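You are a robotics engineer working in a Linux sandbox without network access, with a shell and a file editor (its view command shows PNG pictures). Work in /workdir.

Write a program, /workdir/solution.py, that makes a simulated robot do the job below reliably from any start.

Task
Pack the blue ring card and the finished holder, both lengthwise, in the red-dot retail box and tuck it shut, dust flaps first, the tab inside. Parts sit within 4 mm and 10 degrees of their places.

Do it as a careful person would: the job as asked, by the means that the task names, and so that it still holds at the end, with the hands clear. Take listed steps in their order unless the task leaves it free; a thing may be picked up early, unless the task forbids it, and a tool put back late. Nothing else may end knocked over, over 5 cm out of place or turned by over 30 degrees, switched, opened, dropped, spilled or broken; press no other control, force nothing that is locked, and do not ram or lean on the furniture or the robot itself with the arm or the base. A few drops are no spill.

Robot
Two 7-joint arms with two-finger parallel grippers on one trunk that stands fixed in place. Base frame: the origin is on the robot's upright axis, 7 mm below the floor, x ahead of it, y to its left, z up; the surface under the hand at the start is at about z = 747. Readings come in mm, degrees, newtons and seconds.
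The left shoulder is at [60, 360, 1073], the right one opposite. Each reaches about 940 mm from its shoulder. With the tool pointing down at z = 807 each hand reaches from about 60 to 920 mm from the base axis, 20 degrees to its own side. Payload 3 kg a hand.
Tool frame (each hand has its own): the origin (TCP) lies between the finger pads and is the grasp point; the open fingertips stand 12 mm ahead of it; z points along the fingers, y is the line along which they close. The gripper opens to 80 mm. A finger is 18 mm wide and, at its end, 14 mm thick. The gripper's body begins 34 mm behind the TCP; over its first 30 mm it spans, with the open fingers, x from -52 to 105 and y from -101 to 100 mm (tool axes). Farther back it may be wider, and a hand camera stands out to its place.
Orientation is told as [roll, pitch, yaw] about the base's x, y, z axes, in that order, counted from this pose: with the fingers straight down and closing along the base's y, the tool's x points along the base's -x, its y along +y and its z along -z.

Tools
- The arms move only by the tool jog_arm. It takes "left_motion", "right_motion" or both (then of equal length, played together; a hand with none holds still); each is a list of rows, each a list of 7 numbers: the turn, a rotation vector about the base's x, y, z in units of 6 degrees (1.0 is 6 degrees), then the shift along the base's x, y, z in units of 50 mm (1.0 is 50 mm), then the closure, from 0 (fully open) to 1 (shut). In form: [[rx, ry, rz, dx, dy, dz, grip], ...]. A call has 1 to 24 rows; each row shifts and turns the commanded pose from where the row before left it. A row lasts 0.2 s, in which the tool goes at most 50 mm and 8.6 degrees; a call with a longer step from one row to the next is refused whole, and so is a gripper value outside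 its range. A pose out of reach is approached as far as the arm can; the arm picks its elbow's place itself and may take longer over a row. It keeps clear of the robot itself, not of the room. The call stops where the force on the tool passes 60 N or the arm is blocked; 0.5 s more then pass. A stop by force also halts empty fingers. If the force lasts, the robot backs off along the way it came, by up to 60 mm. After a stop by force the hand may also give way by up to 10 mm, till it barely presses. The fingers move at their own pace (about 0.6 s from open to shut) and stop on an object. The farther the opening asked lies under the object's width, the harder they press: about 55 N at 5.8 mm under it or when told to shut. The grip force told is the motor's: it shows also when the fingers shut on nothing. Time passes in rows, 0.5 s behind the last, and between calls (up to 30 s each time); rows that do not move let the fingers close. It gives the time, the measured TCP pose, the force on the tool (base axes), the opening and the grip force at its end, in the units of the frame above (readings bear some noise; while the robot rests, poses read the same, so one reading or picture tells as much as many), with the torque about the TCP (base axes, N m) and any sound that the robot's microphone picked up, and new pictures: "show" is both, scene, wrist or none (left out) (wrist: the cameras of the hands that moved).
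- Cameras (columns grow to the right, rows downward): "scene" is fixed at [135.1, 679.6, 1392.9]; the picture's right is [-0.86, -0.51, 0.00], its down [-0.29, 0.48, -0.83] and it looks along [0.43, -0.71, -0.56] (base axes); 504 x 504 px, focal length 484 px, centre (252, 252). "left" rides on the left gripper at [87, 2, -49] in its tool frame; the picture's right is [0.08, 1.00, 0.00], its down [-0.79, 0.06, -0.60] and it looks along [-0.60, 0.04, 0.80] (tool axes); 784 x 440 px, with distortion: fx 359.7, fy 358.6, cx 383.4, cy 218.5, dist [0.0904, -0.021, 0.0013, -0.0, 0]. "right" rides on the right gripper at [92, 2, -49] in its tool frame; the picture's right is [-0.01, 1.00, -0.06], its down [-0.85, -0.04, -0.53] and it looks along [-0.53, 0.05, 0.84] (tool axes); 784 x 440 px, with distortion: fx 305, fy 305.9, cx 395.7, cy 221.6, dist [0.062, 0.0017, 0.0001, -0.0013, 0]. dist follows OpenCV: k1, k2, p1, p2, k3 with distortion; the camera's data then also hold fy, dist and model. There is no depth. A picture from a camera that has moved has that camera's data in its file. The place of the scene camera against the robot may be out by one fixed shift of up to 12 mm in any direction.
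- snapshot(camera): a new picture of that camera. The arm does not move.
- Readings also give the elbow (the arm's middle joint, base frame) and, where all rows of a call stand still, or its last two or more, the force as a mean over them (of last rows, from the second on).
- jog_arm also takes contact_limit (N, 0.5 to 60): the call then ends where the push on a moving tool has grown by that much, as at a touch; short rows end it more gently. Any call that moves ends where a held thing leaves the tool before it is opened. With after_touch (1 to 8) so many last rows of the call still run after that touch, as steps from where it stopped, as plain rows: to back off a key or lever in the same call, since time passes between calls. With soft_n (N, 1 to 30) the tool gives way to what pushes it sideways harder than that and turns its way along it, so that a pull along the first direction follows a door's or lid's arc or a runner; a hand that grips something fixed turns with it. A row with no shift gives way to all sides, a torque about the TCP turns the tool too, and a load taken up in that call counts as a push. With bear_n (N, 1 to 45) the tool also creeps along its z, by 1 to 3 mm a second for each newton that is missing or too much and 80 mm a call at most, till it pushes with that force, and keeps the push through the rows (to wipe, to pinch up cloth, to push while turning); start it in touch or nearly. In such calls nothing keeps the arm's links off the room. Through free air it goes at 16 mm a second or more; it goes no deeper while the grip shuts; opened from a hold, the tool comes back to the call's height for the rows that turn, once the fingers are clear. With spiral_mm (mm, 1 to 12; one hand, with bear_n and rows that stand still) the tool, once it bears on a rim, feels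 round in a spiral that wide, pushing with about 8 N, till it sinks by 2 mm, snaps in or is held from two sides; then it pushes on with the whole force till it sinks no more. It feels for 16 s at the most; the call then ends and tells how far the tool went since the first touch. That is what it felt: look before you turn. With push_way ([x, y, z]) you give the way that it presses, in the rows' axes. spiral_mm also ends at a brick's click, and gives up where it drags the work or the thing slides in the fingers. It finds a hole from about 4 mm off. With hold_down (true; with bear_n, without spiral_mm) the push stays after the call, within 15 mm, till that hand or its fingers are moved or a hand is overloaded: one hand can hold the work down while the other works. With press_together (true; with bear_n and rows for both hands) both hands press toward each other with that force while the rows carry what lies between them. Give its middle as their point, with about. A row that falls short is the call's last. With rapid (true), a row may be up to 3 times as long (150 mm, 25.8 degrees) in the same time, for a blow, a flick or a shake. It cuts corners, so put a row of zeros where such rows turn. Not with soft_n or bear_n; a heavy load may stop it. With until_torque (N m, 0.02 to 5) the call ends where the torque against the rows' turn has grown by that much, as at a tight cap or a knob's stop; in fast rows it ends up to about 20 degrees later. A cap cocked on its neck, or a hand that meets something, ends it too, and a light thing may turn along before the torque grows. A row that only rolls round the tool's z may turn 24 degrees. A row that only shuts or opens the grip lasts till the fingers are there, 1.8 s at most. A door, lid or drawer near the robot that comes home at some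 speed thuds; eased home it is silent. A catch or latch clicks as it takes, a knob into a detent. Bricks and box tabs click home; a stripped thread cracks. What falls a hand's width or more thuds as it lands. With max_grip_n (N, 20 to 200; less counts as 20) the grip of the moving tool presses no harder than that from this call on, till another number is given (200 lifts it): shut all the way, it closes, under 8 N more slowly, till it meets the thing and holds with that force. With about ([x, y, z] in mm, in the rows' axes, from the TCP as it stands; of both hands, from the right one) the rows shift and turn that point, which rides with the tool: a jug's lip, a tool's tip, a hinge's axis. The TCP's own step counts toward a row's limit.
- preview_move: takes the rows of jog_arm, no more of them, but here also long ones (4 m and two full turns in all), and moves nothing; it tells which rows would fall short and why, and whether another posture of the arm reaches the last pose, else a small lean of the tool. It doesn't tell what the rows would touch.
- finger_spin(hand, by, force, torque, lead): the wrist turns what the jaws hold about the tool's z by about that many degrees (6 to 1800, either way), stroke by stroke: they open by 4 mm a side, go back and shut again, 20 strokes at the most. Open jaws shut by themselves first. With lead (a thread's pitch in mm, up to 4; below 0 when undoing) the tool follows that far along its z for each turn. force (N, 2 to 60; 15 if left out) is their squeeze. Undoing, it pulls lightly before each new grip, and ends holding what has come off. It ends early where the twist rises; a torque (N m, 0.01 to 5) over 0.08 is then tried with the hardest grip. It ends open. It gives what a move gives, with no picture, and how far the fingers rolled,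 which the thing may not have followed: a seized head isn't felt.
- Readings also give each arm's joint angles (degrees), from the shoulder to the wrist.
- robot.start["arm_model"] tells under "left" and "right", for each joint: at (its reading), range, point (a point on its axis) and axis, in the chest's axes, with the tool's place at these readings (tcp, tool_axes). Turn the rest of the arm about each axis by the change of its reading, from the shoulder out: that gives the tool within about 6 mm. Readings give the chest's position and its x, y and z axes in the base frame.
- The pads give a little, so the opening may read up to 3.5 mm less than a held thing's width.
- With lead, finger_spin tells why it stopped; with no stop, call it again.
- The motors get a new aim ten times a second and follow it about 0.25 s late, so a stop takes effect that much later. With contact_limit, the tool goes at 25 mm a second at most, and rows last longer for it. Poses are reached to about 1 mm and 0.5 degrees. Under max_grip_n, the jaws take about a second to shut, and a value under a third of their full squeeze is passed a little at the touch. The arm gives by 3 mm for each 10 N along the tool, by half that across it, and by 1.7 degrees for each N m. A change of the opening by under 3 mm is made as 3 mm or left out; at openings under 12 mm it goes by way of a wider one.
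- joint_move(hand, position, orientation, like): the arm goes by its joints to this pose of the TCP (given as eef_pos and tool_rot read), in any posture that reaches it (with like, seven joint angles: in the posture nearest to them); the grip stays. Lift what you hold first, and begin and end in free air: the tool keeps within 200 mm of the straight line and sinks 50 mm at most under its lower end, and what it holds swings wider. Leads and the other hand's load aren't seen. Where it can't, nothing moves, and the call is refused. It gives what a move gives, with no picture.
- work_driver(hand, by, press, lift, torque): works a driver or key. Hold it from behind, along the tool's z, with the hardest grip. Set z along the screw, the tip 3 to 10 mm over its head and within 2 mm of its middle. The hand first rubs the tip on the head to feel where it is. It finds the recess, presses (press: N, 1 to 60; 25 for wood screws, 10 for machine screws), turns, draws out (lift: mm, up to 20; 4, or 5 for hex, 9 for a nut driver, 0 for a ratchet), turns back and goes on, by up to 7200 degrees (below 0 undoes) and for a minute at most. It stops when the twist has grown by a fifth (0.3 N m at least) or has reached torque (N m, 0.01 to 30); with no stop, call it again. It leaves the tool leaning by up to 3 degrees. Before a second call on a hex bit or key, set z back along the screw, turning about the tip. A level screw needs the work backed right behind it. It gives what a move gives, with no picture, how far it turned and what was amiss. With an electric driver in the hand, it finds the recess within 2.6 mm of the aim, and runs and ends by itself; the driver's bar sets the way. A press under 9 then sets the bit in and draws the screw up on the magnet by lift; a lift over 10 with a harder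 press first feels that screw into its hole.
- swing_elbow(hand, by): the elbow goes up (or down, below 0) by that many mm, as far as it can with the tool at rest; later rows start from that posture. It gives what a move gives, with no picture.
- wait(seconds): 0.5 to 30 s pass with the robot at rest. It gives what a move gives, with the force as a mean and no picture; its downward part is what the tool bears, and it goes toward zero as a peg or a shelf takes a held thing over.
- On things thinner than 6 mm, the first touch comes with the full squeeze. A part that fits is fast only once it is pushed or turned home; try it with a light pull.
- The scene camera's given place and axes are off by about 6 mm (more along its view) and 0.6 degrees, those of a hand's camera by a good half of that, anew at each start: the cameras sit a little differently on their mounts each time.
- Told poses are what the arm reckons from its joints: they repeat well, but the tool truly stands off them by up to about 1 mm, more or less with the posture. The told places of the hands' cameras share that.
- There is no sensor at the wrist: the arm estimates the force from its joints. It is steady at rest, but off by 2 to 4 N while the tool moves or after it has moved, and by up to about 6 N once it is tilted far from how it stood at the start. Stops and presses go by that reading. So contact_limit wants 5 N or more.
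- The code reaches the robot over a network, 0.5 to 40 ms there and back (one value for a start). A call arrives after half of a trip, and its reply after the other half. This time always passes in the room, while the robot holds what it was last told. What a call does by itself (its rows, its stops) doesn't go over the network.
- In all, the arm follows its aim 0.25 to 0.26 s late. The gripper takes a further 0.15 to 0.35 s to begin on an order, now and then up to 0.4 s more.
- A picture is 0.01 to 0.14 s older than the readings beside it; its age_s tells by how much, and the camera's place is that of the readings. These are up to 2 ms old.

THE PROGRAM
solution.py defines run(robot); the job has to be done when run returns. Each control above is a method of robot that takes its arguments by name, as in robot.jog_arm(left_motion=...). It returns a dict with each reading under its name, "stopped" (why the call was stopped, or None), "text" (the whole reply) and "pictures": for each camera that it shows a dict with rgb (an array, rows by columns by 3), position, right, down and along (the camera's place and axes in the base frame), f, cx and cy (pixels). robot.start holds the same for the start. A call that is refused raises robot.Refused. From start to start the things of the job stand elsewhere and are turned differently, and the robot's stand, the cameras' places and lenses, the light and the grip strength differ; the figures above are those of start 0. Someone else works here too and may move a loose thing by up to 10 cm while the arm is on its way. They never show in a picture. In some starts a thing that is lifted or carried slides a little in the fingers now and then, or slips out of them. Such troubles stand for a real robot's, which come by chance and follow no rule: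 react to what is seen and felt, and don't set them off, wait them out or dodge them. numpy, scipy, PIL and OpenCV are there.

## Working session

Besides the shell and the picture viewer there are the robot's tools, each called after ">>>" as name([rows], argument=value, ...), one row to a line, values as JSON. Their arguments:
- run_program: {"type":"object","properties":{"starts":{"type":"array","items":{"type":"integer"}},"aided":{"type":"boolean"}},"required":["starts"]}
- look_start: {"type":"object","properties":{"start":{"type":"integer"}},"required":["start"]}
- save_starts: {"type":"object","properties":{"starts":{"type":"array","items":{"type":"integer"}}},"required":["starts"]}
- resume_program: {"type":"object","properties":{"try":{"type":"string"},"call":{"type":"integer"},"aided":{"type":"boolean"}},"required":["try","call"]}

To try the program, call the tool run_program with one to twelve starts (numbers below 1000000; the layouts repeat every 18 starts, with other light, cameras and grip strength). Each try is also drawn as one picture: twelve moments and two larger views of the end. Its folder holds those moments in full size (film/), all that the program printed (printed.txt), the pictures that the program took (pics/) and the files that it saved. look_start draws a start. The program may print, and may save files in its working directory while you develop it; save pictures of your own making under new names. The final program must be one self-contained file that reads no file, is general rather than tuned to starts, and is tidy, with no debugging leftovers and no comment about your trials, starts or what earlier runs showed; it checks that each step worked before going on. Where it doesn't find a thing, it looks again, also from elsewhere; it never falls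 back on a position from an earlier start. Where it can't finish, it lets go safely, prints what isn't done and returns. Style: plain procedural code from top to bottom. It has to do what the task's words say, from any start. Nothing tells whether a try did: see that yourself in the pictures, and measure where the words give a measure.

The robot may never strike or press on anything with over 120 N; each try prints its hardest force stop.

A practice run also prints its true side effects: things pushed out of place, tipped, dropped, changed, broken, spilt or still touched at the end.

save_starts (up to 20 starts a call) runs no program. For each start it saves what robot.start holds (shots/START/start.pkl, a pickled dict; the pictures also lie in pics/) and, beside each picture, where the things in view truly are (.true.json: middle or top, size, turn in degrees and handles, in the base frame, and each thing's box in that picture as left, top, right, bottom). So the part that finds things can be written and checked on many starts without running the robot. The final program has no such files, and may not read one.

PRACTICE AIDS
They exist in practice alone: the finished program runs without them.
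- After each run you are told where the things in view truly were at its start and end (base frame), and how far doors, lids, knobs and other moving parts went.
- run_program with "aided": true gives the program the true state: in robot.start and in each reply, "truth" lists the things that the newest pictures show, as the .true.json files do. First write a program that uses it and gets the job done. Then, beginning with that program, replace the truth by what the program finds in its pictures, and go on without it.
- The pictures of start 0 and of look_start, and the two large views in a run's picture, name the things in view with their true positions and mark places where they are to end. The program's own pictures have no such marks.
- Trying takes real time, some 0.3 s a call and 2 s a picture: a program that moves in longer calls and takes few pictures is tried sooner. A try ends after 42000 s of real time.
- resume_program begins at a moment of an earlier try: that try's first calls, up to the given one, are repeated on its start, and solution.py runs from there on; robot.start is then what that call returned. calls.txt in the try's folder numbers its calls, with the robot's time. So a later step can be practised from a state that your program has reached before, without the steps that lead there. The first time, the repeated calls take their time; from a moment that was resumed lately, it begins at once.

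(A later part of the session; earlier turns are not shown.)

```bash
cd /workdir && cat src/a_head.py src/b_models.py src/c_fit.py
```

```text
"""Pack the ring card and the holder into the red-dot retail box and tuck it shut.

Box frame: origin in the middle of the rim, x towards the lid's hinge, y along
the box to the left, z up.  Sizes are nominal millimetres; every frame carries
the scale that the cameras measured.
"""
from collections import namedtuple
from contextlib import suppress
from itertools import combinations
from types import SimpleNamespace

import cv2
import numpy as np
from scipy.spatial.transform import Rotation

Frame = namedtuple("Frame", "origin axes scale")
View = namedtuple("View", "origin axes lens dist rgb levels")
Part = namedtuple("Part", "name hand colour top rise model crest face grips hang place lean release")

X, Y, Z = np.eye(3)
HERE = Frame(np.zeros(3), np.eye(3), 1.0)
BENCH = Frame(np.array([530.0, 0.0, 880.0]), np.eye(3), 1.0)  # where the search begins
SIDE = {"left": 1, "right": -1}
OTHER = {"left": "right", "right": "left"}
TOOL_DOWN = np.diag([-1.0, 1.0, -1.0])
BRIGHT, DARK, ANY = np.ones(3) / 3, -np.ones(3) / 3, np.zeros(3)
RED, GREEN, BLUE = np.array([[1.0, -1.0, 0.0], [-1.0, 0.7, 0.0], [-1.0, -0.4, 1.0]])
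DOT_PLACE = np.array([-12.5, -67.3, -13.5])
HINGE = (11.8, 0, 0.5)
CARD_TOP = -22.5  # the packed card's top edge against the rim
TIP = 12.0  # how far the fingertips stand ahead of the TCP
TUCK_GAP = 56
BOX_LEAN = 2.6  # degrees by which the box is leant back while it is shut
BOX_GIVE = 4.3  # how far the rim, the pad and the arms give while the tab is bent


class Trouble(Exception):
    """A step could not be done."""


class OutOfReach(Trouble):
    """An arm stopped short of a pose."""


# ---------------------------------------------------------------- geometry

def turn(axis, degrees):
    return Rotation.from_rotvec(np.multiply(axis, degrees), degrees=True).as_matrix()


def at(frame, x, y, z):
    """The base point that lies at these true millimetres in a frame."""
    return frame.origin + frame.axes @ [x, y, z]


def within(frame, point):
    return (point - frame.origin) @ frame.axes


def subframe(frame, x, y, z, axes=np.eye(3)):
    """A frame at these nominal millimetres in another one."""
    origin = frame.origin + frame.scale * frame.axes @ [x, y, z]
    return Frame(origin, frame.axes @ axes, frame.scale)


def relative(frame, inner):
    """Express inner (a frame or a view) in a frame's axes."""
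    return inner._replace(origin=within(frame, inner.origin), axes=frame.axes.T @ inner.axes)


def carried(frame, inner):
    """The opposite of relative."""
    return inner._replace(origin=at(frame, *inner.origin), axes=frame.axes @ inner.axes)


def tool_pose(frame, x, y, z, yaw, pitch=0):
    return carried(frame, Frame(np.array([x, y, z]), turn(Z, yaw) @ turn(Y, pitch) @ TOOL_DOWN, 1.0))


def heading(frame):
    return np.degrees(np.arctan2(frame.axes[1, 0], frame.axes[0, 0]))


# ------------------------------------------------------------- edge models
# A model is a list of short edges [start, end, normal, colour].  Each bounds a
# face with that outward normal, which lies to its left as seen from outside
# and stands out from its surroundings by that colour.

def edges(points, normal, colour):
    model = []
        stops = np.linspace(a, b, 2 + int(np.linalg.norm(np.subtract(b, a)) / 20))
        model += [[p, q, normal, colour] for p, q in zip(stops, stops[1:])]
    return model


def strip(a, b, normal, width, colour):
    """The two long sides of a narrow face that runs from a to b."""
    side = np.cross(normal, np.subtract(b, a))
    side = side * width / 2 / np.linalg.norm(side)
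    return edges([a - side, b - side], normal, colour) + edges([b + side, a + side], normal, colour)


def arc(x, y, z, radius, first, last, count):
    angles = np.radians(np.linspace(first, last, count + 1))
    return [np.array([x, y + radius * np.cos(a), z + radius * np.sin(a)]) for a in angles]


def mirrored(model, axis):
    flip = 1 - 2 * axis
    return [[b * flip, a * flip, normal * flip, colour] for a, b, normal, colour in model]


def top_face(x, y, z, colour):
    """A level rectangle of these half sizes."""
    return edges([(x, -y, z), (x, y, z), (-x, y, z), (-x, -y, z), (x, -y, z)], Z, colour)


def uprights(x, y, top, bottom, colour):
    """The four upright edges of a block of these half sizes."""
    corner = (edges([(-x, y, top), (-x, y, bottom)], -X, colour)
              + edges([(-x, y, bottom), (-x, y, top)], Y, colour))
    side = corner + mirrored(corner, Y)
    return side + mirrored(side, X)


PALLET = top_face(156, 305.5, 0, GREEN)
RED_DOT = edges(arc(*DOT_PLACE, 6.5, 360, 0, 8), -X, RED)
BOX_FRONT = edges([(-11.05, -80, 0), (-11.05, 80, 0)], Z, BRIGHT) + RED_DOT + uprights(12.5, 82.5, -3, -80, ANY)
BOX = BOX_FRONT + edges([(-12.35, 80, 0), (-12.35, -80, 0)], Z, BRIGHT)

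CARD_EDGE = top_face(2.5, 78, 0, BLUE)
CARD = CARD_EDGE + uprights(2.5, 78, -3, -75, BLUE)
CARD_FACE = (edges([(2.5, 78, -20), (2.5, 78, -100)], -X, BLUE)
             + edges([(-2.5, 78, -100), (-2.5, -78, -100), (-2.5, -78, -20)], -X, BLUE))

DISC_TOP = arc(0, -45, 0, 27.5, 45, 135, 4)
HOLDER_TOP = (strip((0.5, -19, 10.5), (0.5, 20, 10.5), Z, 4.7, BRIGHT)
              + strip((0.5, 29, 21.5), (0.5, 67, 21.5), Z, 4.7, BRIGHT)
              + [edge for a, b in zip(DISC_TOP, DISC_TOP[1:])
                 for edge in strip(a, b, np.cross(b - a, X) / np.linalg.norm(b - a), 5.7, BRIGHT)])
HOLDER_FACE = (edges(arc(-2.85, -45, 0, 25, 360, 0, 14), -X, DARK)
               + edges(arc(-2.85, -45, 0, 16, 0, 360, 10), -X, DARK)
               + edges([(-2.85, 70, 16.5), (-2.85, 70, -16.5), (-2.85, 32.5, -16.5),
                        (-2.85, 32.5, 16.5), (-2.85, 70, 16.5)], -X, DARK))

# Lid, tab and flap stand along z of a frame on their hinge.
TAB_TIP = edges([(-0.6, 66, 34.3), (-0.6, -50, 34.3)], Z, BRIGHT)
TAB_INSIDE = edges([(-0.6, -66, 34.3), (-0.6, 66, 34.3)], -X, BRIGHT)
LID = strip((0.4, -78, 11.2), (0.4, 78, 11.2), X, 22.8, BRIGHT)
FLAP = edges([(0.4, 10.5, 3), (0.4, 3, 18), (0.4, -6, 18), (0.4, -7, 3)], X, BRIGHT)

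# top: height of the standing part's top edge against the rim; rise: that edge over its frame;
# grips: where it may be taken; hang: how far it hangs under the hand; place: its x and y over the box;
# lean: how it is let go, so that it lands without sliding along the box;
# release: the lowest height at which the fingers stay off the lid.
RING_CARD = Part("ring card", "right", BLUE, top=-25, rise=0, model=CARD, crest=CARD_EDGE, face=CARD_FACE,
                 grips=((0, -2), (-30, -2), (30, -2)), hang=100, place=(7.3, -0.5), lean=0, release=31)
HOLDER = Part("holder", "left", BRIGHT, top=-79, rise=19, model=HOLDER_TOP + HOLDER_FACE,
              crest=HOLDER_TOP, face=HOLDER_FACE,
              grips=((-39, 26), (42, 20)), hang=60, place=(0.6, 2), lean=-4.5, release=25)


# ------------------------------------------------------------------ vision

def project(view, points):
    local = (points - view.origin) @ view.axes
    depth = np.maximum(local[..., 2], 1.0)
    x, y = np.clip(local[..., 0] / depth, -2, 2), np.clip(local[..., 1] / depth, -2, 2)
    k1, k2, p1, p2, k3 = view.dist
    r2 = np.minimum(x * x + y * y, 2.5)
    gain = 1 + r2 * (k1 + r2 * (k2 + r2 * k3))
    u = x * gain + 2 * p1 * x * y + p2 * (r2 + 2 * x * x)
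    v = y * gain + 2 * p2 * x * y + p1 * (r2 + 2 * y * y)
    return np.stack([u, v], -1) * np.diag(view.lens)[:2] + view.lens[:2, 2]


def sight_line(view, pixel):
    ray = view.axes @ [*cv2.undistortPoints(np.array(pixel, float), view.lens, view.dist).ravel(), 1]
    return ray / np.linalg.norm(ray)


def sample(image, pixels):
    """Image values at a 2-D array of pixels; NaN outside the picture."""
    return cv2.remap(image, pixels.astype(np.float32), None, cv2.INTER_LINEAR,
                     borderMode=cv2.BORDER_CONSTANT, borderValue=(np.nan,) * 3)


def colours_at(view, frame, points):
    """The colours seen at a 2-D array of nominal points in a frame."""
    return sample(view.levels[1], project(view, frame.origin + frame.scale * np.array(points) @ frame.axes.T))


def make_view(picture):
    rgb = picture["rgb"].astype(np.float32)
    rgb /= rgb.mean()
    lens = np.array([[picture["f"], 0, picture["cx"]],
                     [0, picture.get("fy", picture["f"]), picture["cy"]], [0, 0, 1.0]])
    return View(np.array(picture["position"], float),
                np.column_stack([picture[key] for key in ("right", "down", "along")]),
                lens, np.array(picture.get("dist", np.zeros(5)), float), rgb,
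                {blur: cv2.GaussianBlur(rgb, (0, 0), 0.8 * blur) for blur in (1, 2, 4)})


def blank_fingers(view, tool, gap):
    for side in (1, -1):
        corners = [at(tool, x, side * (gap / 2 + y), z) for x in (-11, 11)
                   for y, z in ((-2, 14), (17, 14), (-2, -9), (30, -30))]
        hull = cv2.convexHull(project(view, np.array(corners)).astype(np.int32))
        for image in view.levels.values():
            cv2.fillConvexPoly(image, hull, (np.nan,) * 3)


def contrasts(view, model, origins, matrices, blur):
    """The contrast across each edge in each pose; NaN where it can't be seen."""
    start, end, normal, colour = np.transpose(model, (1, 0, 2))
    placed = np.stack([start, end])[:, None] @ matrices.transpose(0, 2, 1) + origins[:, None]
    sight = view.origin - placed[0]
    facing = ((normal @ matrices.transpose(0, 2, 1)) * sight).sum(-1) / np.linalg.norm(sight, axis=-1)
    a, b = project(view, placed)
    across = (b - a)[..., ::-1] * [1, -1]
    across *= blur / (np.linalg.norm(across, axis=-1, keepdims=True) + 1e-6)
    image = view.levels[blur]
    spots = [a + share * (b - a) for share in (0.1, 0.3, 0.5, 0.7, 0.9)]
    step = np.mean([sample(image, p + across) - sample(image, p - across) for p in spots], 0)
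    contrast = np.where(colour.any(1), (step * colour).sum(-1), 0.5 * np.abs(step).mean(-1))
    return np.where(np.median(facing, 0) > 0.08, contrast, np.nan)


def support_of(views, model, frame):
    """1 where all the visible edges of a model are sharp, 0 where none is."""
    found = np.hstack([contrasts(view, np.array(model, float), frame.origin[None],
                                 frame.scale * frame.axes[None], 1) for view in views])
    return np.nansum(np.tanh(found / 0.08)) / max(np.isfinite(found).sum(), len(model) / 4)


def fit(views, model, guess, shift=(0, 0, 0), tilt=(0, 0, 0), grow=0.0, blurs=(4, 2, 1), seeds=600):
    """Fit a model within these ranges (mm and degrees, in its own axes) of a guess.

    A cloud of poses is drawn again and again round its best members.
    Gives the best frame and its support.
    """
    model, ranges = np.array(model, float), np.array([*shift, *tilt, grow], float)
    rng = np.random.default_rng(0)

    def poses(cloud):
        change = np.clip(cloud, -1, 1) * ranges
        axes = guess.axes @ Rotation.from_rotvec(change[:, 3:6], degrees=True).as_matrix()
        return guess.origin + change[:, :3] @ guess.axes.T, axes, guess.scale * (1 + change[:, 6])

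    def evidence(cloud, blur):
        origins, axes, scales = poses(cloud)
        return np.hstack([contrasts(v, model, origins, axes * scales[:, None, None], blur) for v in views])

    cloud = rng.uniform(-1, 1, (seeds, 7))
    for blur in blurs:
        for _ in range(16 if blur == blurs[-1] else 6):
            votes = np.arcsinh(evidence(cloud, blur) / 0.05)
            usual = np.nansum(votes, 0) / np.maximum(np.isfinite(votes).sum(0), 1)
            scores = np.where(np.isfinite(votes), votes, usual).sum(1)
            best = cloud[np.argsort(-scores)[:30]]
            a, b, c = best[rng.integers(0, 30, (3, 120))]
            cloud = np.vstack([best, np.clip(a + 0.7 * (b - c), -1, 1)])
    frame = Frame(*(values[0] for values in poses(best[:1])))
    return frame, support_of(views, model, frame)


def red_rays(view):
    """Sight lines to the small red spots of a picture."""
    red, green, blue = np.moveaxis(view.levels[1], 2, 0)
    mask = (red > 1.5 * green) & (red > 1.25 * blue) & (red > 0.35)
    _, _, stats, centres = cv2.connectedComponentsWithStats(mask.astype(np.uint8))
    return [(view.origin, sight_line(view, centre))
            for area, centre in zip(stats[1:, cv2.CC_STAT_AREA], centres[1:]) if 5 < area < 1500]


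def red_points(views):
    """Places where sight lines to red spots from two pictures meet."""
    points = []
    for (a, u), (b, v) in combinations([ray for view in views for ray in red_rays(view)], 2):
        reach = np.linalg.lstsq(np.column_stack([u, -v]), b - a, rcond=None)[0]
        p, q = a + reach[0] * u, b + reach[1] * v
        if 100 < reach.min() and reach.max() < 800 and np.linalg.norm(p - q) < 6:
            points.append((p + q) / 2)
    places = []
    while points and len(places) < 5:
        near = np.linalg.norm(np.array(points) - np.array(points)[:, None], axis=2) < 15
        group = near[near.sum(1).argmax()]
        places.append(np.median(np.array(points)[group], 0))
        points = list(np.array(points)[~group])
    return places


def likely_lines(views, box, height, colour):
    """Frames on the best straight streaks of a colour at about one height round the box."""
    x, y = np.mgrid[-320:200:2.0, -440:440:2.0]
    level = np.stack([x, y, np.full_like(x, height)], -1)
    maps = np.array([[colours_at(view, box, level + z * Z) for view in views] for z in (-6, 0, 6)]) @ colour
    shared = np.nan_to_num(np.fmin.reduce(maps, 1)).max(0)
    shared = cv2.morphologyEx(shared, cv2.MORPH_TOPHAT, np.ones((21, 21)))
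    shared[np.isfinite(maps[1]).sum(0) < 2] = 0
    corners = np.mgrid[-15:42:2j, -87:87:2j, height:30:2j].reshape(3, -1).T
    for view in views:
        eye = within(box, view.origin) / box.scale
        shadow = eye + (corners - eye) * (height - eye[2]) / (corners - eye)[:, 2:]
        cv2.fillConvexPoly(shared, cv2.convexHull(((shadow - level[0, 0])[:, 1::-1] / 2).astype(np.int32)), 0)
    u, v = np.mgrid[-70:71:2.0, -70:71:2.0]
    headings, answers = np.arange(-90, 90, 4), []
    for angle in np.radians(headings):
        across = (u * np.cos(angle) + v * np.sin(angle)) / 5
        ridge = (1 - across ** 2) * np.exp(-across ** 2 / 2) * (np.hypot(u, v) < 70)
        answers.append(cv2.filter2D(shared, -1, ridge))
    strength, lines = np.max(answers, 0), []
    for _ in range(4):
        cell = np.unravel_index(strength.argmax(), x.shape)
        angle = headings[np.argmax([answer[cell] for answer in answers])]
        lines.append(subframe(box, *level[cell], turn(Z, angle)))
        strength[np.hypot(x - x[cell], y - y[cell]) < 50] = 0
    return lines
```

```bash
cd /workdir && cat src/d_move.py src/e_find.py
```

```text
# ------------------------------------------------------------------ motion

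def tool(reply, hand):
    turned = Rotation.from_euler("xyz", reply[hand + "_tool_rot"], degrees=True).as_matrix()
    return Frame(np.array(reply[hand + "_eef_pos"], float), turned @ TOOL_DOWN, 1.0)


def move(rig, hand, *poses, step=40, gap=None, rest=0, **options):
    """Go through poses by at most step mm a row, then stand still for rest rows."""
    if gap is not None:
        rig.gap[hand] = gap
    rows = []
    for pose in poses:
        spin = Rotation.from_matrix(pose.axes @ rig.aim[hand].axes.T).as_rotvec(degrees=True)
        shift = pose.origin - rig.aim[hand].origin
        count = 1 + int(max(np.linalg.norm(shift) / step, np.linalg.norm(spin) / 8))
        rows += [[*(spin / 6 / count), *(shift / 50 / count)]] * count
        rig.aim[hand] = pose
    rows = [[float(v) for v in (*row, 1 - rig.gap[hand] / 80)] for row in rows + [[0] * 6] * rest]
    for first in range(0, len(rows), 24):
        rig.reply = rig.robot.jog_arm(**{hand + "_motion": rows[first:first + 24]}, **options)
        if rig.reply["stopped"]:
            rig.aim[hand] = tool(rig.reply, hand)
            raise Trouble(rig.reply["stopped"])
        if "out of reach" in rig.reply["text"]:
            rig.aim[hand] = tool(rig.reply, hand)
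            raise OutOfReach(f"the {hand} hand can't reach its place")


def settle(rig, hand, pose, **options):
    """Go to a pose and take out what the arm is off by."""
    move(rig, hand, pose, rest=1, **options)
    rig.aim[hand] = tool(rig.reply, hand)
    move(rig, hand, pose, rest=1)


def raised(pose, height):
    return pose._replace(origin=pose.origin + height * Z)


def travel(rig, hand, pose, height, **options):
    """Go to a pose by way of a base height, turning the wrist the way that it can."""
    start, middle = rig.aim[hand], 180 - 50 * SIDE[hand]
    a, b = ((heading(p) - middle + 180) % 360 for p in (start, pose))
    up, over = (raised(p, max(height - p.origin[2], 0)) for p in (start, pose))
    upright = min(turn(Z, (b - a) / 2) @ start.axes, turn(Z, (a - b) / 2) @ pose.axes,
                  key=lambda axes: axes[2, 2])
    move(rig, hand, up, Frame((up.origin + over.origin) / 2, upright, 1.0), over, pose, **options)


def park(rig, hand, box):
    travel(rig, hand, tool_pose(box, -70, 340 * SIDE[hand], 170, -50 * SIDE[hand]), box.origin[2] + 80)


def holding(rig, hand):
    return 1.5 < rig.reply[hand + "_finger_gap"] < 8 and rig.gap[hand] == 0


def photograph(rig, hand, poses, gap=56):
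    """Take a picture as near to each pose as the arm gets.  Gives (picture, tool pose, finger gap)."""
    shots = []
    for pose in poses:
        with suppress(OutOfReach):
            travel(rig, hand, pose, pose.origin[2])
        move(rig, hand, gap=gap, rest=1 if gap == rig.gap[hand] else 6)
        picture = rig.robot.snapshot(camera=hand)["pictures"][hand]
        shots.append((picture, tool(rig.reply, hand), rig.reply[hand + "_finger_gap"]))
    return shots


def look(rig, hand, poses, gap=56):
    """Views from the camera's true place, without the hand's own fingers."""
    views = []
    for picture, pose, opening in photograph(rig, hand, poses, gap):
        views.append(carried(pose, carried(rig.mount[hand], relative(pose, make_view(picture)))))
        blank_fingers(views[-1], pose, opening)
    return views


def survey_poses(hand, middle):
    return [tool_pose(middle, x, y * SIDE[hand], 225, 0, 10)
            for x, y in ((-170, 110), (-90, 190), (-170, 280))]


def look_across(rig, hand, box, places, height=75):
    """Look along the box from over these x."""
    return look(rig, hand, [tool_pose(box, x, 12 * SIDE[hand], height, -90 * SIDE[hand]) for x in places])


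# ---------------------------------------------------------- finding things

def landmarks(shots):
    """Sight lines in the tool frame to spots that several pictures share; zero where one is unseen."""
    sift = cv2.SIFT_create(1500, contrastThreshold=0.015, enable_precise_upscale=True)
    features = [sift.detectAndCompute(picture["rgb"], None) for picture, _, _ in shots]
    rays = np.zeros((len(shots), len(features[0][0]), 3))
    for seen, (spots, looks), (picture, pose, _) in zip(rays, features, shots):
        if min(len(seen), len(spots)) < 2:
            continue
        view = relative(pose, make_view(picture))
        for best, second in cv2.BFMatcher().knnMatch(features[0][1], looks, k=2):
            if best.distance < 0.75 * second.distance:
                seen[best.queryIdx] = sight_line(view, spots[best.trainIdx].pt)
    on_fingers = np.linalg.norm(rays[1:] - rays[0], axis=2) < 0.01
    rays[1:][on_fingers] = 0
    return rays[:, rays.any(2).sum(0) > 3]


def solve_mount(shots):
    """The correction to a camera's told place that makes its sight lines meet; None if they don't."""
    rays = landmarks(shots)
    tools = np.array([pose.axes for _, pose, _ in shots])
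    eyes = np.array([picture["position"] for picture, _, _ in shots])

    def misses(change, weights):
        origins = (eyes + tools @ change[:3])[:, None]
        lines = rays @ (tools @ turn(change[3:], 1)).transpose(0, 2, 1)
        far, near = np.cross(lines, lines[0]), np.cross(lines, origins[0] - origins)
        nearness = -(weights * far * near).sum((0, 2)) / ((weights * near ** 2).sum((0, 2)) + 1e-9)
        return far + near * np.clip(nearness, 1 / 1000, 1 / 100)[:, None]

    change, seen = np.zeros(6), rays.any(2, keepdims=True)
    weights = 1.0 * seen
    for tolerance in np.geomspace(0.12, 0.003, 20):
        weights = seen / (1 + (misses(change, weights) ** 2).sum(2, keepdims=True) / tolerance ** 2) ** 2
        errors = np.array([(misses(change + nudge, weights) * np.sqrt(weights)).ravel()
                           for nudge in 0.01 * np.eye(7, 6)])
        change -= 0.01 * np.linalg.lstsq((errors[:6] - errors[6]).T, errors[6], rcond=None)[0]
    if ((weights > 0.25).sum((1, 2)) < 8).sum() > 2 or np.linalg.norm(change) > 25:
        return None
    eye, axes = within(shots[0][1], eyes[0]), turn(change[3:], 1)
    return Frame(eye + change[:3] - axes @ eye, axes, 1.0)


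def calibrate(rig, hand):
    """Find how the camera truly sits on the hand, by shifting it and turning it about itself."""
    picture = rig.robot.start["pictures"][hand]
    camera = relative(tool(rig.robot.start, hand), make_view(picture))
    camera = Frame(camera.origin, camera.axes, 1.0)
    steps = [((0, 0, 0), X, 0), ((80, 0, 0), Y, -10), ((-80, 0, 0), Y, 10), ((0, -60, 0), X, 0),
             ((0, 0, -70), X, 0)]
    steps += [((0, 0, 0), axis, way * angle) for axis, angle in ((Y, 33), (Z, 45), (X, 20)) for way in (1, -1)]
    for x, y in ((-45, 30), (10, -10), (-70, 90)):
        eye = carried(tool_pose(BENCH, x, y * SIDE[hand], 160, 0, -4), camera)
        poses = [carried(subframe(eye, *shift, turn(axis, angle)), relative(camera, HERE))
                 for shift, axis, angle in steps]
        rig.mount[hand] = solve_mount(photograph(rig, hand, poses, gap=80))
        if rig.mount[hand] is not None:
            return
    raise Trouble(f"the {hand} camera could not be calibrated")


def find_box(rig):
    """Search the bench with both hands for a red-dotted box on the green pallet, which gives the scale."""
    for x, y in ((0, 0), (-80, 60), (90, -60), (0, 170), (0, -170)):
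        middle = subframe(BENCH, x, y, 0)
        for hand in SIDE:
            park(rig, hand, middle)
        views = [view for hand in SIDE for view in look(rig, hand, survey_poses(hand, middle))]
        for dot in red_points(views):
            box, _ = fit(views, BOX, Frame(dot - 0.97 * DOT_PLACE, np.eye(3), 0.97),
                         shift=(25, 12, 6), tilt=(0, 0, 20), grow=0.1, seeds=3000)
            pallet, support = fit(views, PALLET, subframe(box, -40, 0, -125),
                                  shift=(8, 8, 10), tilt=(0, 0, 3), grow=0.06, seeds=1500)
            if support > 0.55:
                return box._replace(scale=pallet.scale)
    raise Trouble("the red-dot box was not found")


def measure_box(rig, hand, box):
    """The box as this hand sees it from close by, and the views."""
    for _ in range(3):
        views = look_across(rig, hand, box, (-90, 0, 45))
        found, support = fit(views, BOX, box, shift=(8, 8, 8), tilt=(0, 0, 2.5), seeds=2500)
        if support > 0.45:
            return found, views
        box = find_box(rig)
    raise Trouble("the box could not be measured")


def fit_standing(views, part, guess, reach):
    """Fit a part that stands on its edge, either way round."""
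    return max((fit(views, part.model, subframe(guess, 0, 0, 0, turn(Z, way)),
                    shift=(reach, 2 * reach, 4), tilt=(3.5, 0, reach), seeds=2500) for way in (0, 180)),
               key=lambda result: result[1])


def measure_standing(rig, part, guess, box):
    """Look along a standing part from close by; None if it isn't there."""
    side = SIDE[part.hand]
    level = Frame(guess.origin, turn(Z, (heading(guess) + 90 - 30 * side) % 180 - 90 + 30 * side), 1.0)
    height = box.origin[2] + 65 - guess.origin[2]
    views = look(rig, part.hand, [tool_pose(level, x, 10 * side, height, -90 * side) for x in (-70, 0, 70)])
    found, support = fit_standing(views, part, guess, 6)
    return found if support > 0.6 else None


def find_part(rig, part, box):
    """Search from several places for a standing part."""
    for x, y in ((30, 0), (0, 90), (150, 40), (50, -110)):
        views = look(rig, part.hand, survey_poses(part.hand, subframe(box, x, y * SIDE[part.hand], -70)))
        guesses = [fit_standing(views, part, subframe(line, 0, 0, -part.rise), 12)
                   for line in likely_lines(views, box, part.top, part.colour)]
        for guess, support in sorted(guesses, key=lambda result: -result[1])[:2]:
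            found = support > 0.35 and measure_standing(rig, part, guess, box)
            if found:
                return found
    raise Trouble(f"the {part.name} was not found standing")


def card_in_box(view, box):
    """Where the card's blue top edge lies across the box; None if it isn't inside."""
    across = np.arange(-12, 12, 0.5)
    colours = colours_at(view, box, [[(x, y, CARD_TOP) for y in range(-45, 46, 5)] for x in across])
    red, _, blue = np.nansum(colours, 1).T + 1e-6
    red *= np.percentile(blue / red, 15)
    excess = np.convolve(blue - red, np.hanning(15) / 7, "same")
    best = excess.argmax()
    return across[best] * box.scale if excess[best] > 0.24 * red[best] else None


def holder_in_box(view, box):
    """Whether the holder's top edge shows in the box, with the gleam on its disc."""
    found, support = fit([view], HOLDER_TOP, subframe(box, 0, 0, -97, turn(X, -3.3)),
                         shift=(9, 0, 0), tilt=(0, 0, 3), blurs=(2, 1))
    shine = (colours_at(view, found, [arc(x, -45, 0, 27.5, 30, 120, 30) for x in range(-5, 6)]) @ BRIGHT).max(0)
    return support > 0.4 and shine.max() > 2 * max(shine[:8].min(), shine[-1])


def is_packed(rig, part, box, view):
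    """Whether the part shows in the box, in this view or from a little to either side."""
    def shows(view):
        return card_in_box(view, box) is not None if part is RING_CARD else holder_in_box(view, box)

    return shows(view) or any(map(shows, look_across(rig, part.hand, box, (-8, 8))))


def tilt_about_hinge(views, model, hinge, first, last, play):
    """The angle of a leaf from shut, searched between first and last."""
    guess = subframe(hinge, 0, 0, 0, turn(Y, (first + last) / 2 - 90))
    leaf, support = fit(views, model, guess, shift=play, tilt=(0, (last - first) / 2, 0),
                        blurs=(1,), seeds=3000)
    x, _, z = leaf.axes[:, 2] @ hinge.axes
    return leaf, np.degrees(np.arctan2(z, -x)), support


def find_tab(rig, box):
    """The tab's tip in the box frame; None unless the lid stands more or less upright."""
    views = look_across(rig, "left", box, (-70, 0, 45))
    leaf, _, _ = tilt_about_hinge(views, TAB_TIP, subframe(box, *HINGE), 40, 120, (0, 0, 2.5))
    if min(support_of([view], TAB_TIP, leaf) for view in views) < 0.55:
        return None
    return within(box, subframe(leaf, 0, 0, 33.7).origin)


def lid_angle(rig, box):
    """How far a lid with its tab inside stands open; None if the tab is out."""
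    views = look_across(rig, "left", box, (-70, 35))
    _, angle, support = tilt_about_hinge(views, LID, subframe(box, *HINGE), -5, 40, (2.5, 0, 2.5))
    return angle if support > 0.8 and angle < 37 else None
```

```bash
cd /workdir && cat src/f_job.py
```

```text
# --------------------------------------------------------- filling the box

def bend_lid_back(rig, box):
    """Crease the lid backwards, so that it leaves room for the fingers."""
    for deeper in range(4):
        box, views = measure_box(rig, "right", box)
        _, angle, support = tilt_about_hinge(views, TAB_INSIDE, subframe(box, *HINGE), 110, 170, (0, 0, 2.5))
        if support > 0.75 and angle > 118:
            return box, views
        path = [tool_pose(box, x, 0, z, 90) for x, z in
                ((-6, 60), (-6, 26), (8, 24), (24, 21), (32, 17), (32, 13 - deeper), (20, 25), (0, 45))]
        move(rig, "right", raised(path[0], 15), path[0], gap=1, rest=4)
        move(rig, "right", *path[1:6], step=6, rest=4)
        move(rig, "right", *path[6:], step=6)
    raise Trouble("the lid does not stay open")


def clearance(pose, box):
    """The distance between the hand's body or camera and the open box."""
    grid = np.mgrid[-13:38:10, -83:84:8.3, -60:31:10].reshape(3, -1).T
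    points = within(pose, box.origin + grid @ box.axes.T)
    blocks = (((-33, -103, -140), (33, 103, -32)), ((-55, -35, -140), (115, 35, -28)))
    return min(np.linalg.norm(points - np.clip(points, *block), axis=1).min() for block in blocks)


def choose_grip(part, found, box):
    """The first grip that suits the wrist and keeps the hand off the box."""
    side, grips = SIDE[part.hand], []
    for y, z in part.grips:
        spot = Frame(subframe(found, 0, y, z).origin, turn(Z, heading(found)), 1.0)
        grips += [tool_pose(spot, 0, 0, 0, yaw) for yaw in (-90 * side, 90 * side)
                  if abs((heading(found) + yaw + 50 * side + 180) % 360 - 180) < 145]
    return max(grips, key=lambda grip: min(clearance(grip, box), 8))


def pick(rig, part, box):
    """Take a part by its top edge.  Gives the grip, and the part in the tool frame."""
    hand = part.hand
    for _ in range(4):
        found = find_part(rig, part, box)
        if part is RING_CARD and abs(heading(found)) > 90:
            found = subframe(found, 0, 0, 0, turn(Z, 180))
        grip = choose_grip(part, found, box)
        travel(rig, hand, raised(grip, 35), box.origin[2] + 65)
        views = look(rig, hand, [raised(grip, 35)], gap=30)
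        again, support = fit(views, part.crest, found, shift=(5, 0, 0), tilt=(0, 0, 3), blurs=(2, 1))
        if support < 0.45:
            continue
        grip = carried(again, relative(found, grip))
        settle(rig, hand, grip, step=10, contact_limit=10)
        move(rig, hand, gap=0, rest=1, max_grip_n=45)
        if holding(rig, hand):
            return grip, relative(grip, again)
        move(rig, hand, gap=30, rest=4)
    raise Trouble(f"the {part.name} could not be gripped")


def measure_held(rig, part, held, box):
    """See with the other hand how the part hangs over the box, in the tool frame."""
    side = -SIDE[part.hand]
    for bearing, z, pitch in ((33, 88, -26), (48, 88, -26), (28, 115, -18)):
        post = tool_pose(subframe(box, 0, 0, 0, turn(Z, -bearing * side)), -188, 0, z, 0, pitch)
        view, = look(rig, OTHER[part.hand], [post], gap=80)
        seen, box_support = fit([view], BOX_FRONT, box, shift=(0, 6, 6))
        hand = tool(rig.reply, part.hand)
        found, support = fit([carried(box, relative(seen, view))], part.face, carried(hand, held),
                             shift=(0, 16, 20), tilt=(18, 0, 0), seeds=3000)
        if support > 0.6 and box_support > 0.4:
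            return relative(hand, found)
    raise Trouble(f"the {part.name} was not seen hanging over the box")


def pose_over_box(part, held, box, x, height):
    """The tool pose at this height which hangs the part lengthwise over the box's middle."""
    pose = carried(subframe(box, *part.place, 0, turn(X, part.lean)), relative(held, HERE))
    return pose._replace(origin=at(box, x, within(box, pose.origin)[1], height))


def stand_card_up(rig, part, held, box, card_x, hover):
    """Drag a card that leans on the front wall upright, with the hanging holder's disc."""
    disc = subframe(carried(pose_over_box(part, held, box, 0, 0), held), 0, -45, 0)
    touch = (28 + CARD_TOP) * box.scale - within(box, disc.origin)[2]
    start = max(card_x, -6.5 * box.scale)
    end = min(start + 7 - card_x, 7 * box.scale)
    for depth in (1.5, 2.5, 3.5):
        path = [pose_over_box(part, held, box, x, touch + z) for x, z in
                ((0, 30), (0, 6), (start, 4), (start, -depth), (end, -depth), (end, 4), (0, 6))]
        move(rig, part.hand, *path[:2], step=12)
        move(rig, part.hand, *path[2:], step=1.5)
        view, = look(rig, part.hand, [pose_over_box(part, held, box, -5, hover)], gap=0)
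        card_x = card_in_box(view, box)
        if card_x is not None and card_x > 2:
            return card_x
    raise Trouble("the ring card does not stand up in the box")


def lower_into_box(rig, part, held, box, card_x):
    hand, x, hover = part.hand, part.place[0] * box.scale, part.hang + 34
    move(rig, hand, raised(rig.aim[hand], 40), step=15)
    travel(rig, hand, pose_over_box(part, held, box, x - 2, hover), box.origin[2] + hover + 15, step=30)
    held = measure_held(rig, part, held, box)
    if card_x is not None:
        if card_x < 2:
            card_x = stand_card_up(rig, part, held, box, card_x, hover)
            held = measure_held(rig, part, held, box)
        x = np.clip(card_x - 6.5 * box.scale, -2, x)
    move(rig, hand, pose_over_box(part, held, box, x - 2, hover),
         pose_over_box(part, held, box, x - 2, part.release + 15), step=12)
    settle(rig, hand, pose_over_box(part, held, box, x, part.release), step=8)
    if not holding(rig, hand):
        raise Trouble(f"the {part.name} slipped out of the fingers")
    move(rig, hand, gap=12.5, rest=7)
    move(rig, hand, raised(rig.aim[hand], 45), step=15)


def pack(rig, part, box, views):
    """Put a part into the box, which its hand has just measured in these views."""
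    for _ in range(3):
        card_x = None if part is RING_CARD else card_in_box(views[1], box)
        grip, held = pick(rig, part, box)
        try:
            lower_into_box(rig, part, held, box, card_x)
        except Trouble as trouble:
            print(f"Trying again: {trouble}.")
            if holding(rig, part.hand):
                travel(rig, part.hand, raised(grip, 30), box.origin[2] + part.hang + 50, step=25)
                move(rig, part.hand, grip, step=5)
            move(rig, part.hand, gap=14, rest=5)
        park(rig, OTHER[part.hand], box)
        box, views = measure_box(rig, part.hand, box)
        if is_packed(rig, part, box, views[1]):
            return box
    raise Trouble(f"the {part.name} is not in the box")


# -------------------------------------------------------- shutting the box

def fold_flap(rig, box, end):
    """Sweep the dust flap at one end inwards and crease it."""
    hinge = subframe(box, 0, 82 * end, 0, turn(Z, 90 * end))
    for deeper in range(3):
        path = [tool_pose(box, -1.5, end * (82.5 * box.scale + y), z + TIP, 0) for y, z in
                ((23, 45), (23, 8), (-3, 8), (-9, 3), (-19, 2), (-19, -1 - deeper))]
        travel(rig, "left", path[0], path[0].origin[2])
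        move(rig, "left", gap=1, rest=1)
        move(rig, "left", path[1], step=20)
        move(rig, "left", *path[2:], step=6, rest=4)
        move(rig, "left", raised(path[-1], 50), step=15)
        views = look(rig, "left", [tool_pose(box, 45, 85 * end, 70, 0)])
        model = mirrored(FLAP, Y) if end > 0 else FLAP
        _, angle, support = tilt_about_hinge(views, model, hinge, 0, 80, (0, 2, 0))
        if support > 0.5 and angle < 65:
            return
    raise Trouble("a dust flap does not stay folded")


def leant_back(box):
    return subframe(subframe(box, 12.5, 0, -125, turn(Y, BOX_LEAN)), -12.5, 0, 125)


def steady_box(rig, box):
    """Put the right fingers loosely round the box's end and lean it back, so that nothing in it tips.

    Gives the way back.
    """
    end = -82.5 * box.scale
    path = [tool_pose(box, 0, end + y, z, 90, -60) for y, z in ((-60, 60), (-35, -5), (1, -24))]
    travel(rig, "right", path[0], box.origin[2] + 100, gap=45)
    move(rig, "right", path[1])
    settle(rig, "right", path[2], step=10)
    move(rig, "right", gap=25 * box.scale + 1.5, rest=4)
    move(rig, "right", carried(leant_back(box), relative(box, path[2])), step=0.4)
    return path[::-1]


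def release_box(rig, way_back):
    move(rig, "right", way_back[0], step=0.2)
    move(rig, "right", gap=45, rest=5)
    move(rig, "right", *way_back[1:], step=15)


def pad_edge(box, x, z):
    """The left tool pose that puts the front finger's inner tip edge here."""
    return tool_pose(box, x + TUCK_GAP / 2, 0, z + TIP, -90)


def stand_lid_up(rig, box, tip):
    """Bring the lid upright with the insides of the fingers.  Gives the tab's new tip."""
    for further in range(5):
        if tip is None or tip[0] > 20:
            path = ((-8, 50), (-8, 18), (7.5 - 1.5 * further - TUCK_GAP, 18), (-33, 18), (-33, 50))
        elif tip[0] < 3:
            path = ((-20, 50), (-20, 18), (13 + 4 * further, 18), (-8, 18), (-8, 50))
        else:
            return tip
        path = [pad_edge(box, x, z) for x, z in path]
        travel(rig, "left", path[0], path[0].origin[2], gap=TUCK_GAP)
        move(rig, "left", *path[1:], step=4)
        tip = find_tab(rig, box)
    raise Trouble("the lid does not stand upright")


def tuck_path(scale):
    """Where the pad's edge goes to curl the tab under the lid and lead it behind the front wall."""
    path = []
    for lid, tab in np.radians([(85, 85), (78, 102), (68, 113), (55, 116), (43, 117),
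                                (32, 117), (25, 114), (19, 109)]):
        x = HINGE[0] - 22.4 * np.cos(lid) - 7 * np.cos(lid - tab)
        z = HINGE[2] + 22.4 * np.sin(lid) + 7 * np.sin(lid - tab)
        path.append((scale * x + BOX_GIVE, scale * z))
    return path


def tuck_tab(rig, box, tip, lead):
    x, _, z = stand_lid_up(rig, box, tip)
    move(rig, "left", pad_edge(box, x + 5.3, z + 18))
    settle(rig, "left", pad_edge(box, x + 5.3, z + 4), step=8)
    path = [pad_edge(box, x + 5.3, z - 1)] + [pad_edge(box, u + lead, v) for u, v in tuck_path(box.scale)]
    move(rig, "left", *path, step=1.5, rest=2)
    move(rig, "left", pad_edge(box, -15, 3), step=0.8)
    move(rig, "left", pad_edge(box, -22, 12), pad_edge(box, -22, 45), step=6)


def press_lid(rig, box, depth):
    move(rig, "left", pad_edge(box, 2, 45), pad_edge(box, 2, 16), step=20)
    move(rig, "left", pad_edge(box, 2, 11), pad_edge(box, 0, 5), pad_edge(box, -0.5, -depth), step=1, rest=2)
    move(rig, "left", pad_edge(box, -0.5, 4), step=1)
    move(rig, "left", pad_edge(box, 2, 45), step=8)


def shut_lid(rig, box):
    """Tuck the tab and, once it is seen to be inside, press the lid home."""
    tip = None
    for lead in (0, -1, 1.5, -2, 3):
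        tuck_tab(rig, box, tip, lead)
        angle = lid_angle(rig, box)
        for depth in (0, 1.5, 3):
            if angle is None:
                break
            press_lid(rig, box, depth)
            angle = lid_angle(rig, box)
            if angle is not None and angle < 5:
                return
        tip = find_tab(rig, box)
    raise Trouble("the lid does not stay shut with its tab inside")


def let_go(rig):
    """Open each hand a little and draw it back along its fingers."""
    for hand in SIDE:
        try:
            pose = rig.aim[hand] = tool(rig.reply, hand)
            move(rig, hand, gap=min(rig.reply[hand + "_finger_gap"] + 14, 80), rest=5)
            back = pose._replace(origin=at(pose, 0, 0, -50))
            move(rig, hand, back, raised(back, 60), step=15)
        except (Trouble, rig.robot.Refused) as trouble:
            print(f"The {hand} hand could not draw back: {trouble}")


def run(robot):
    rig = SimpleNamespace(robot=robot, reply=robot.start, mount={})
    rig.aim = {hand: tool(rig.reply, hand) for hand in SIDE}
    rig.gap = {hand: min(robot.start[hand + "_finger_gap"], 80) for hand in SIDE}
    to_do = ["pack the ring card", "pack the holder", "fold the dust flaps", "tuck the box shut"]
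    try:
        for hand in SIDE:
            park(rig, OTHER[hand], BENCH)
            calibrate(rig, hand)
        box = find_box(rig)
        park(rig, "left", box)
        box, views = bend_lid_back(rig, box)
        box = pack(rig, RING_CARD, box, views)
        to_do.pop(0)

        park(rig, "right", box)
        box, views = measure_box(rig, "left", box)
        box = pack(rig, HOLDER, box, views)
        to_do.pop(0)

        for end in (1, -1):
            fold_flap(rig, box, end)
        to_do.pop(0)

        park(rig, "left", box)
        way_back = steady_box(rig, measure_box(rig, "right", box)[0])
        box, _ = measure_box(rig, "left", leant_back(box))
        shut_lid(rig, box)
        release_box(rig, way_back)
        print("The card and the holder are packed, and the box is tucked shut.")
    except (Trouble, robot.Refused) as trouble:
        print(f"Stopped: {trouble}. Not done: {', '.join(to_do)}.")
    let_go(rig)
```

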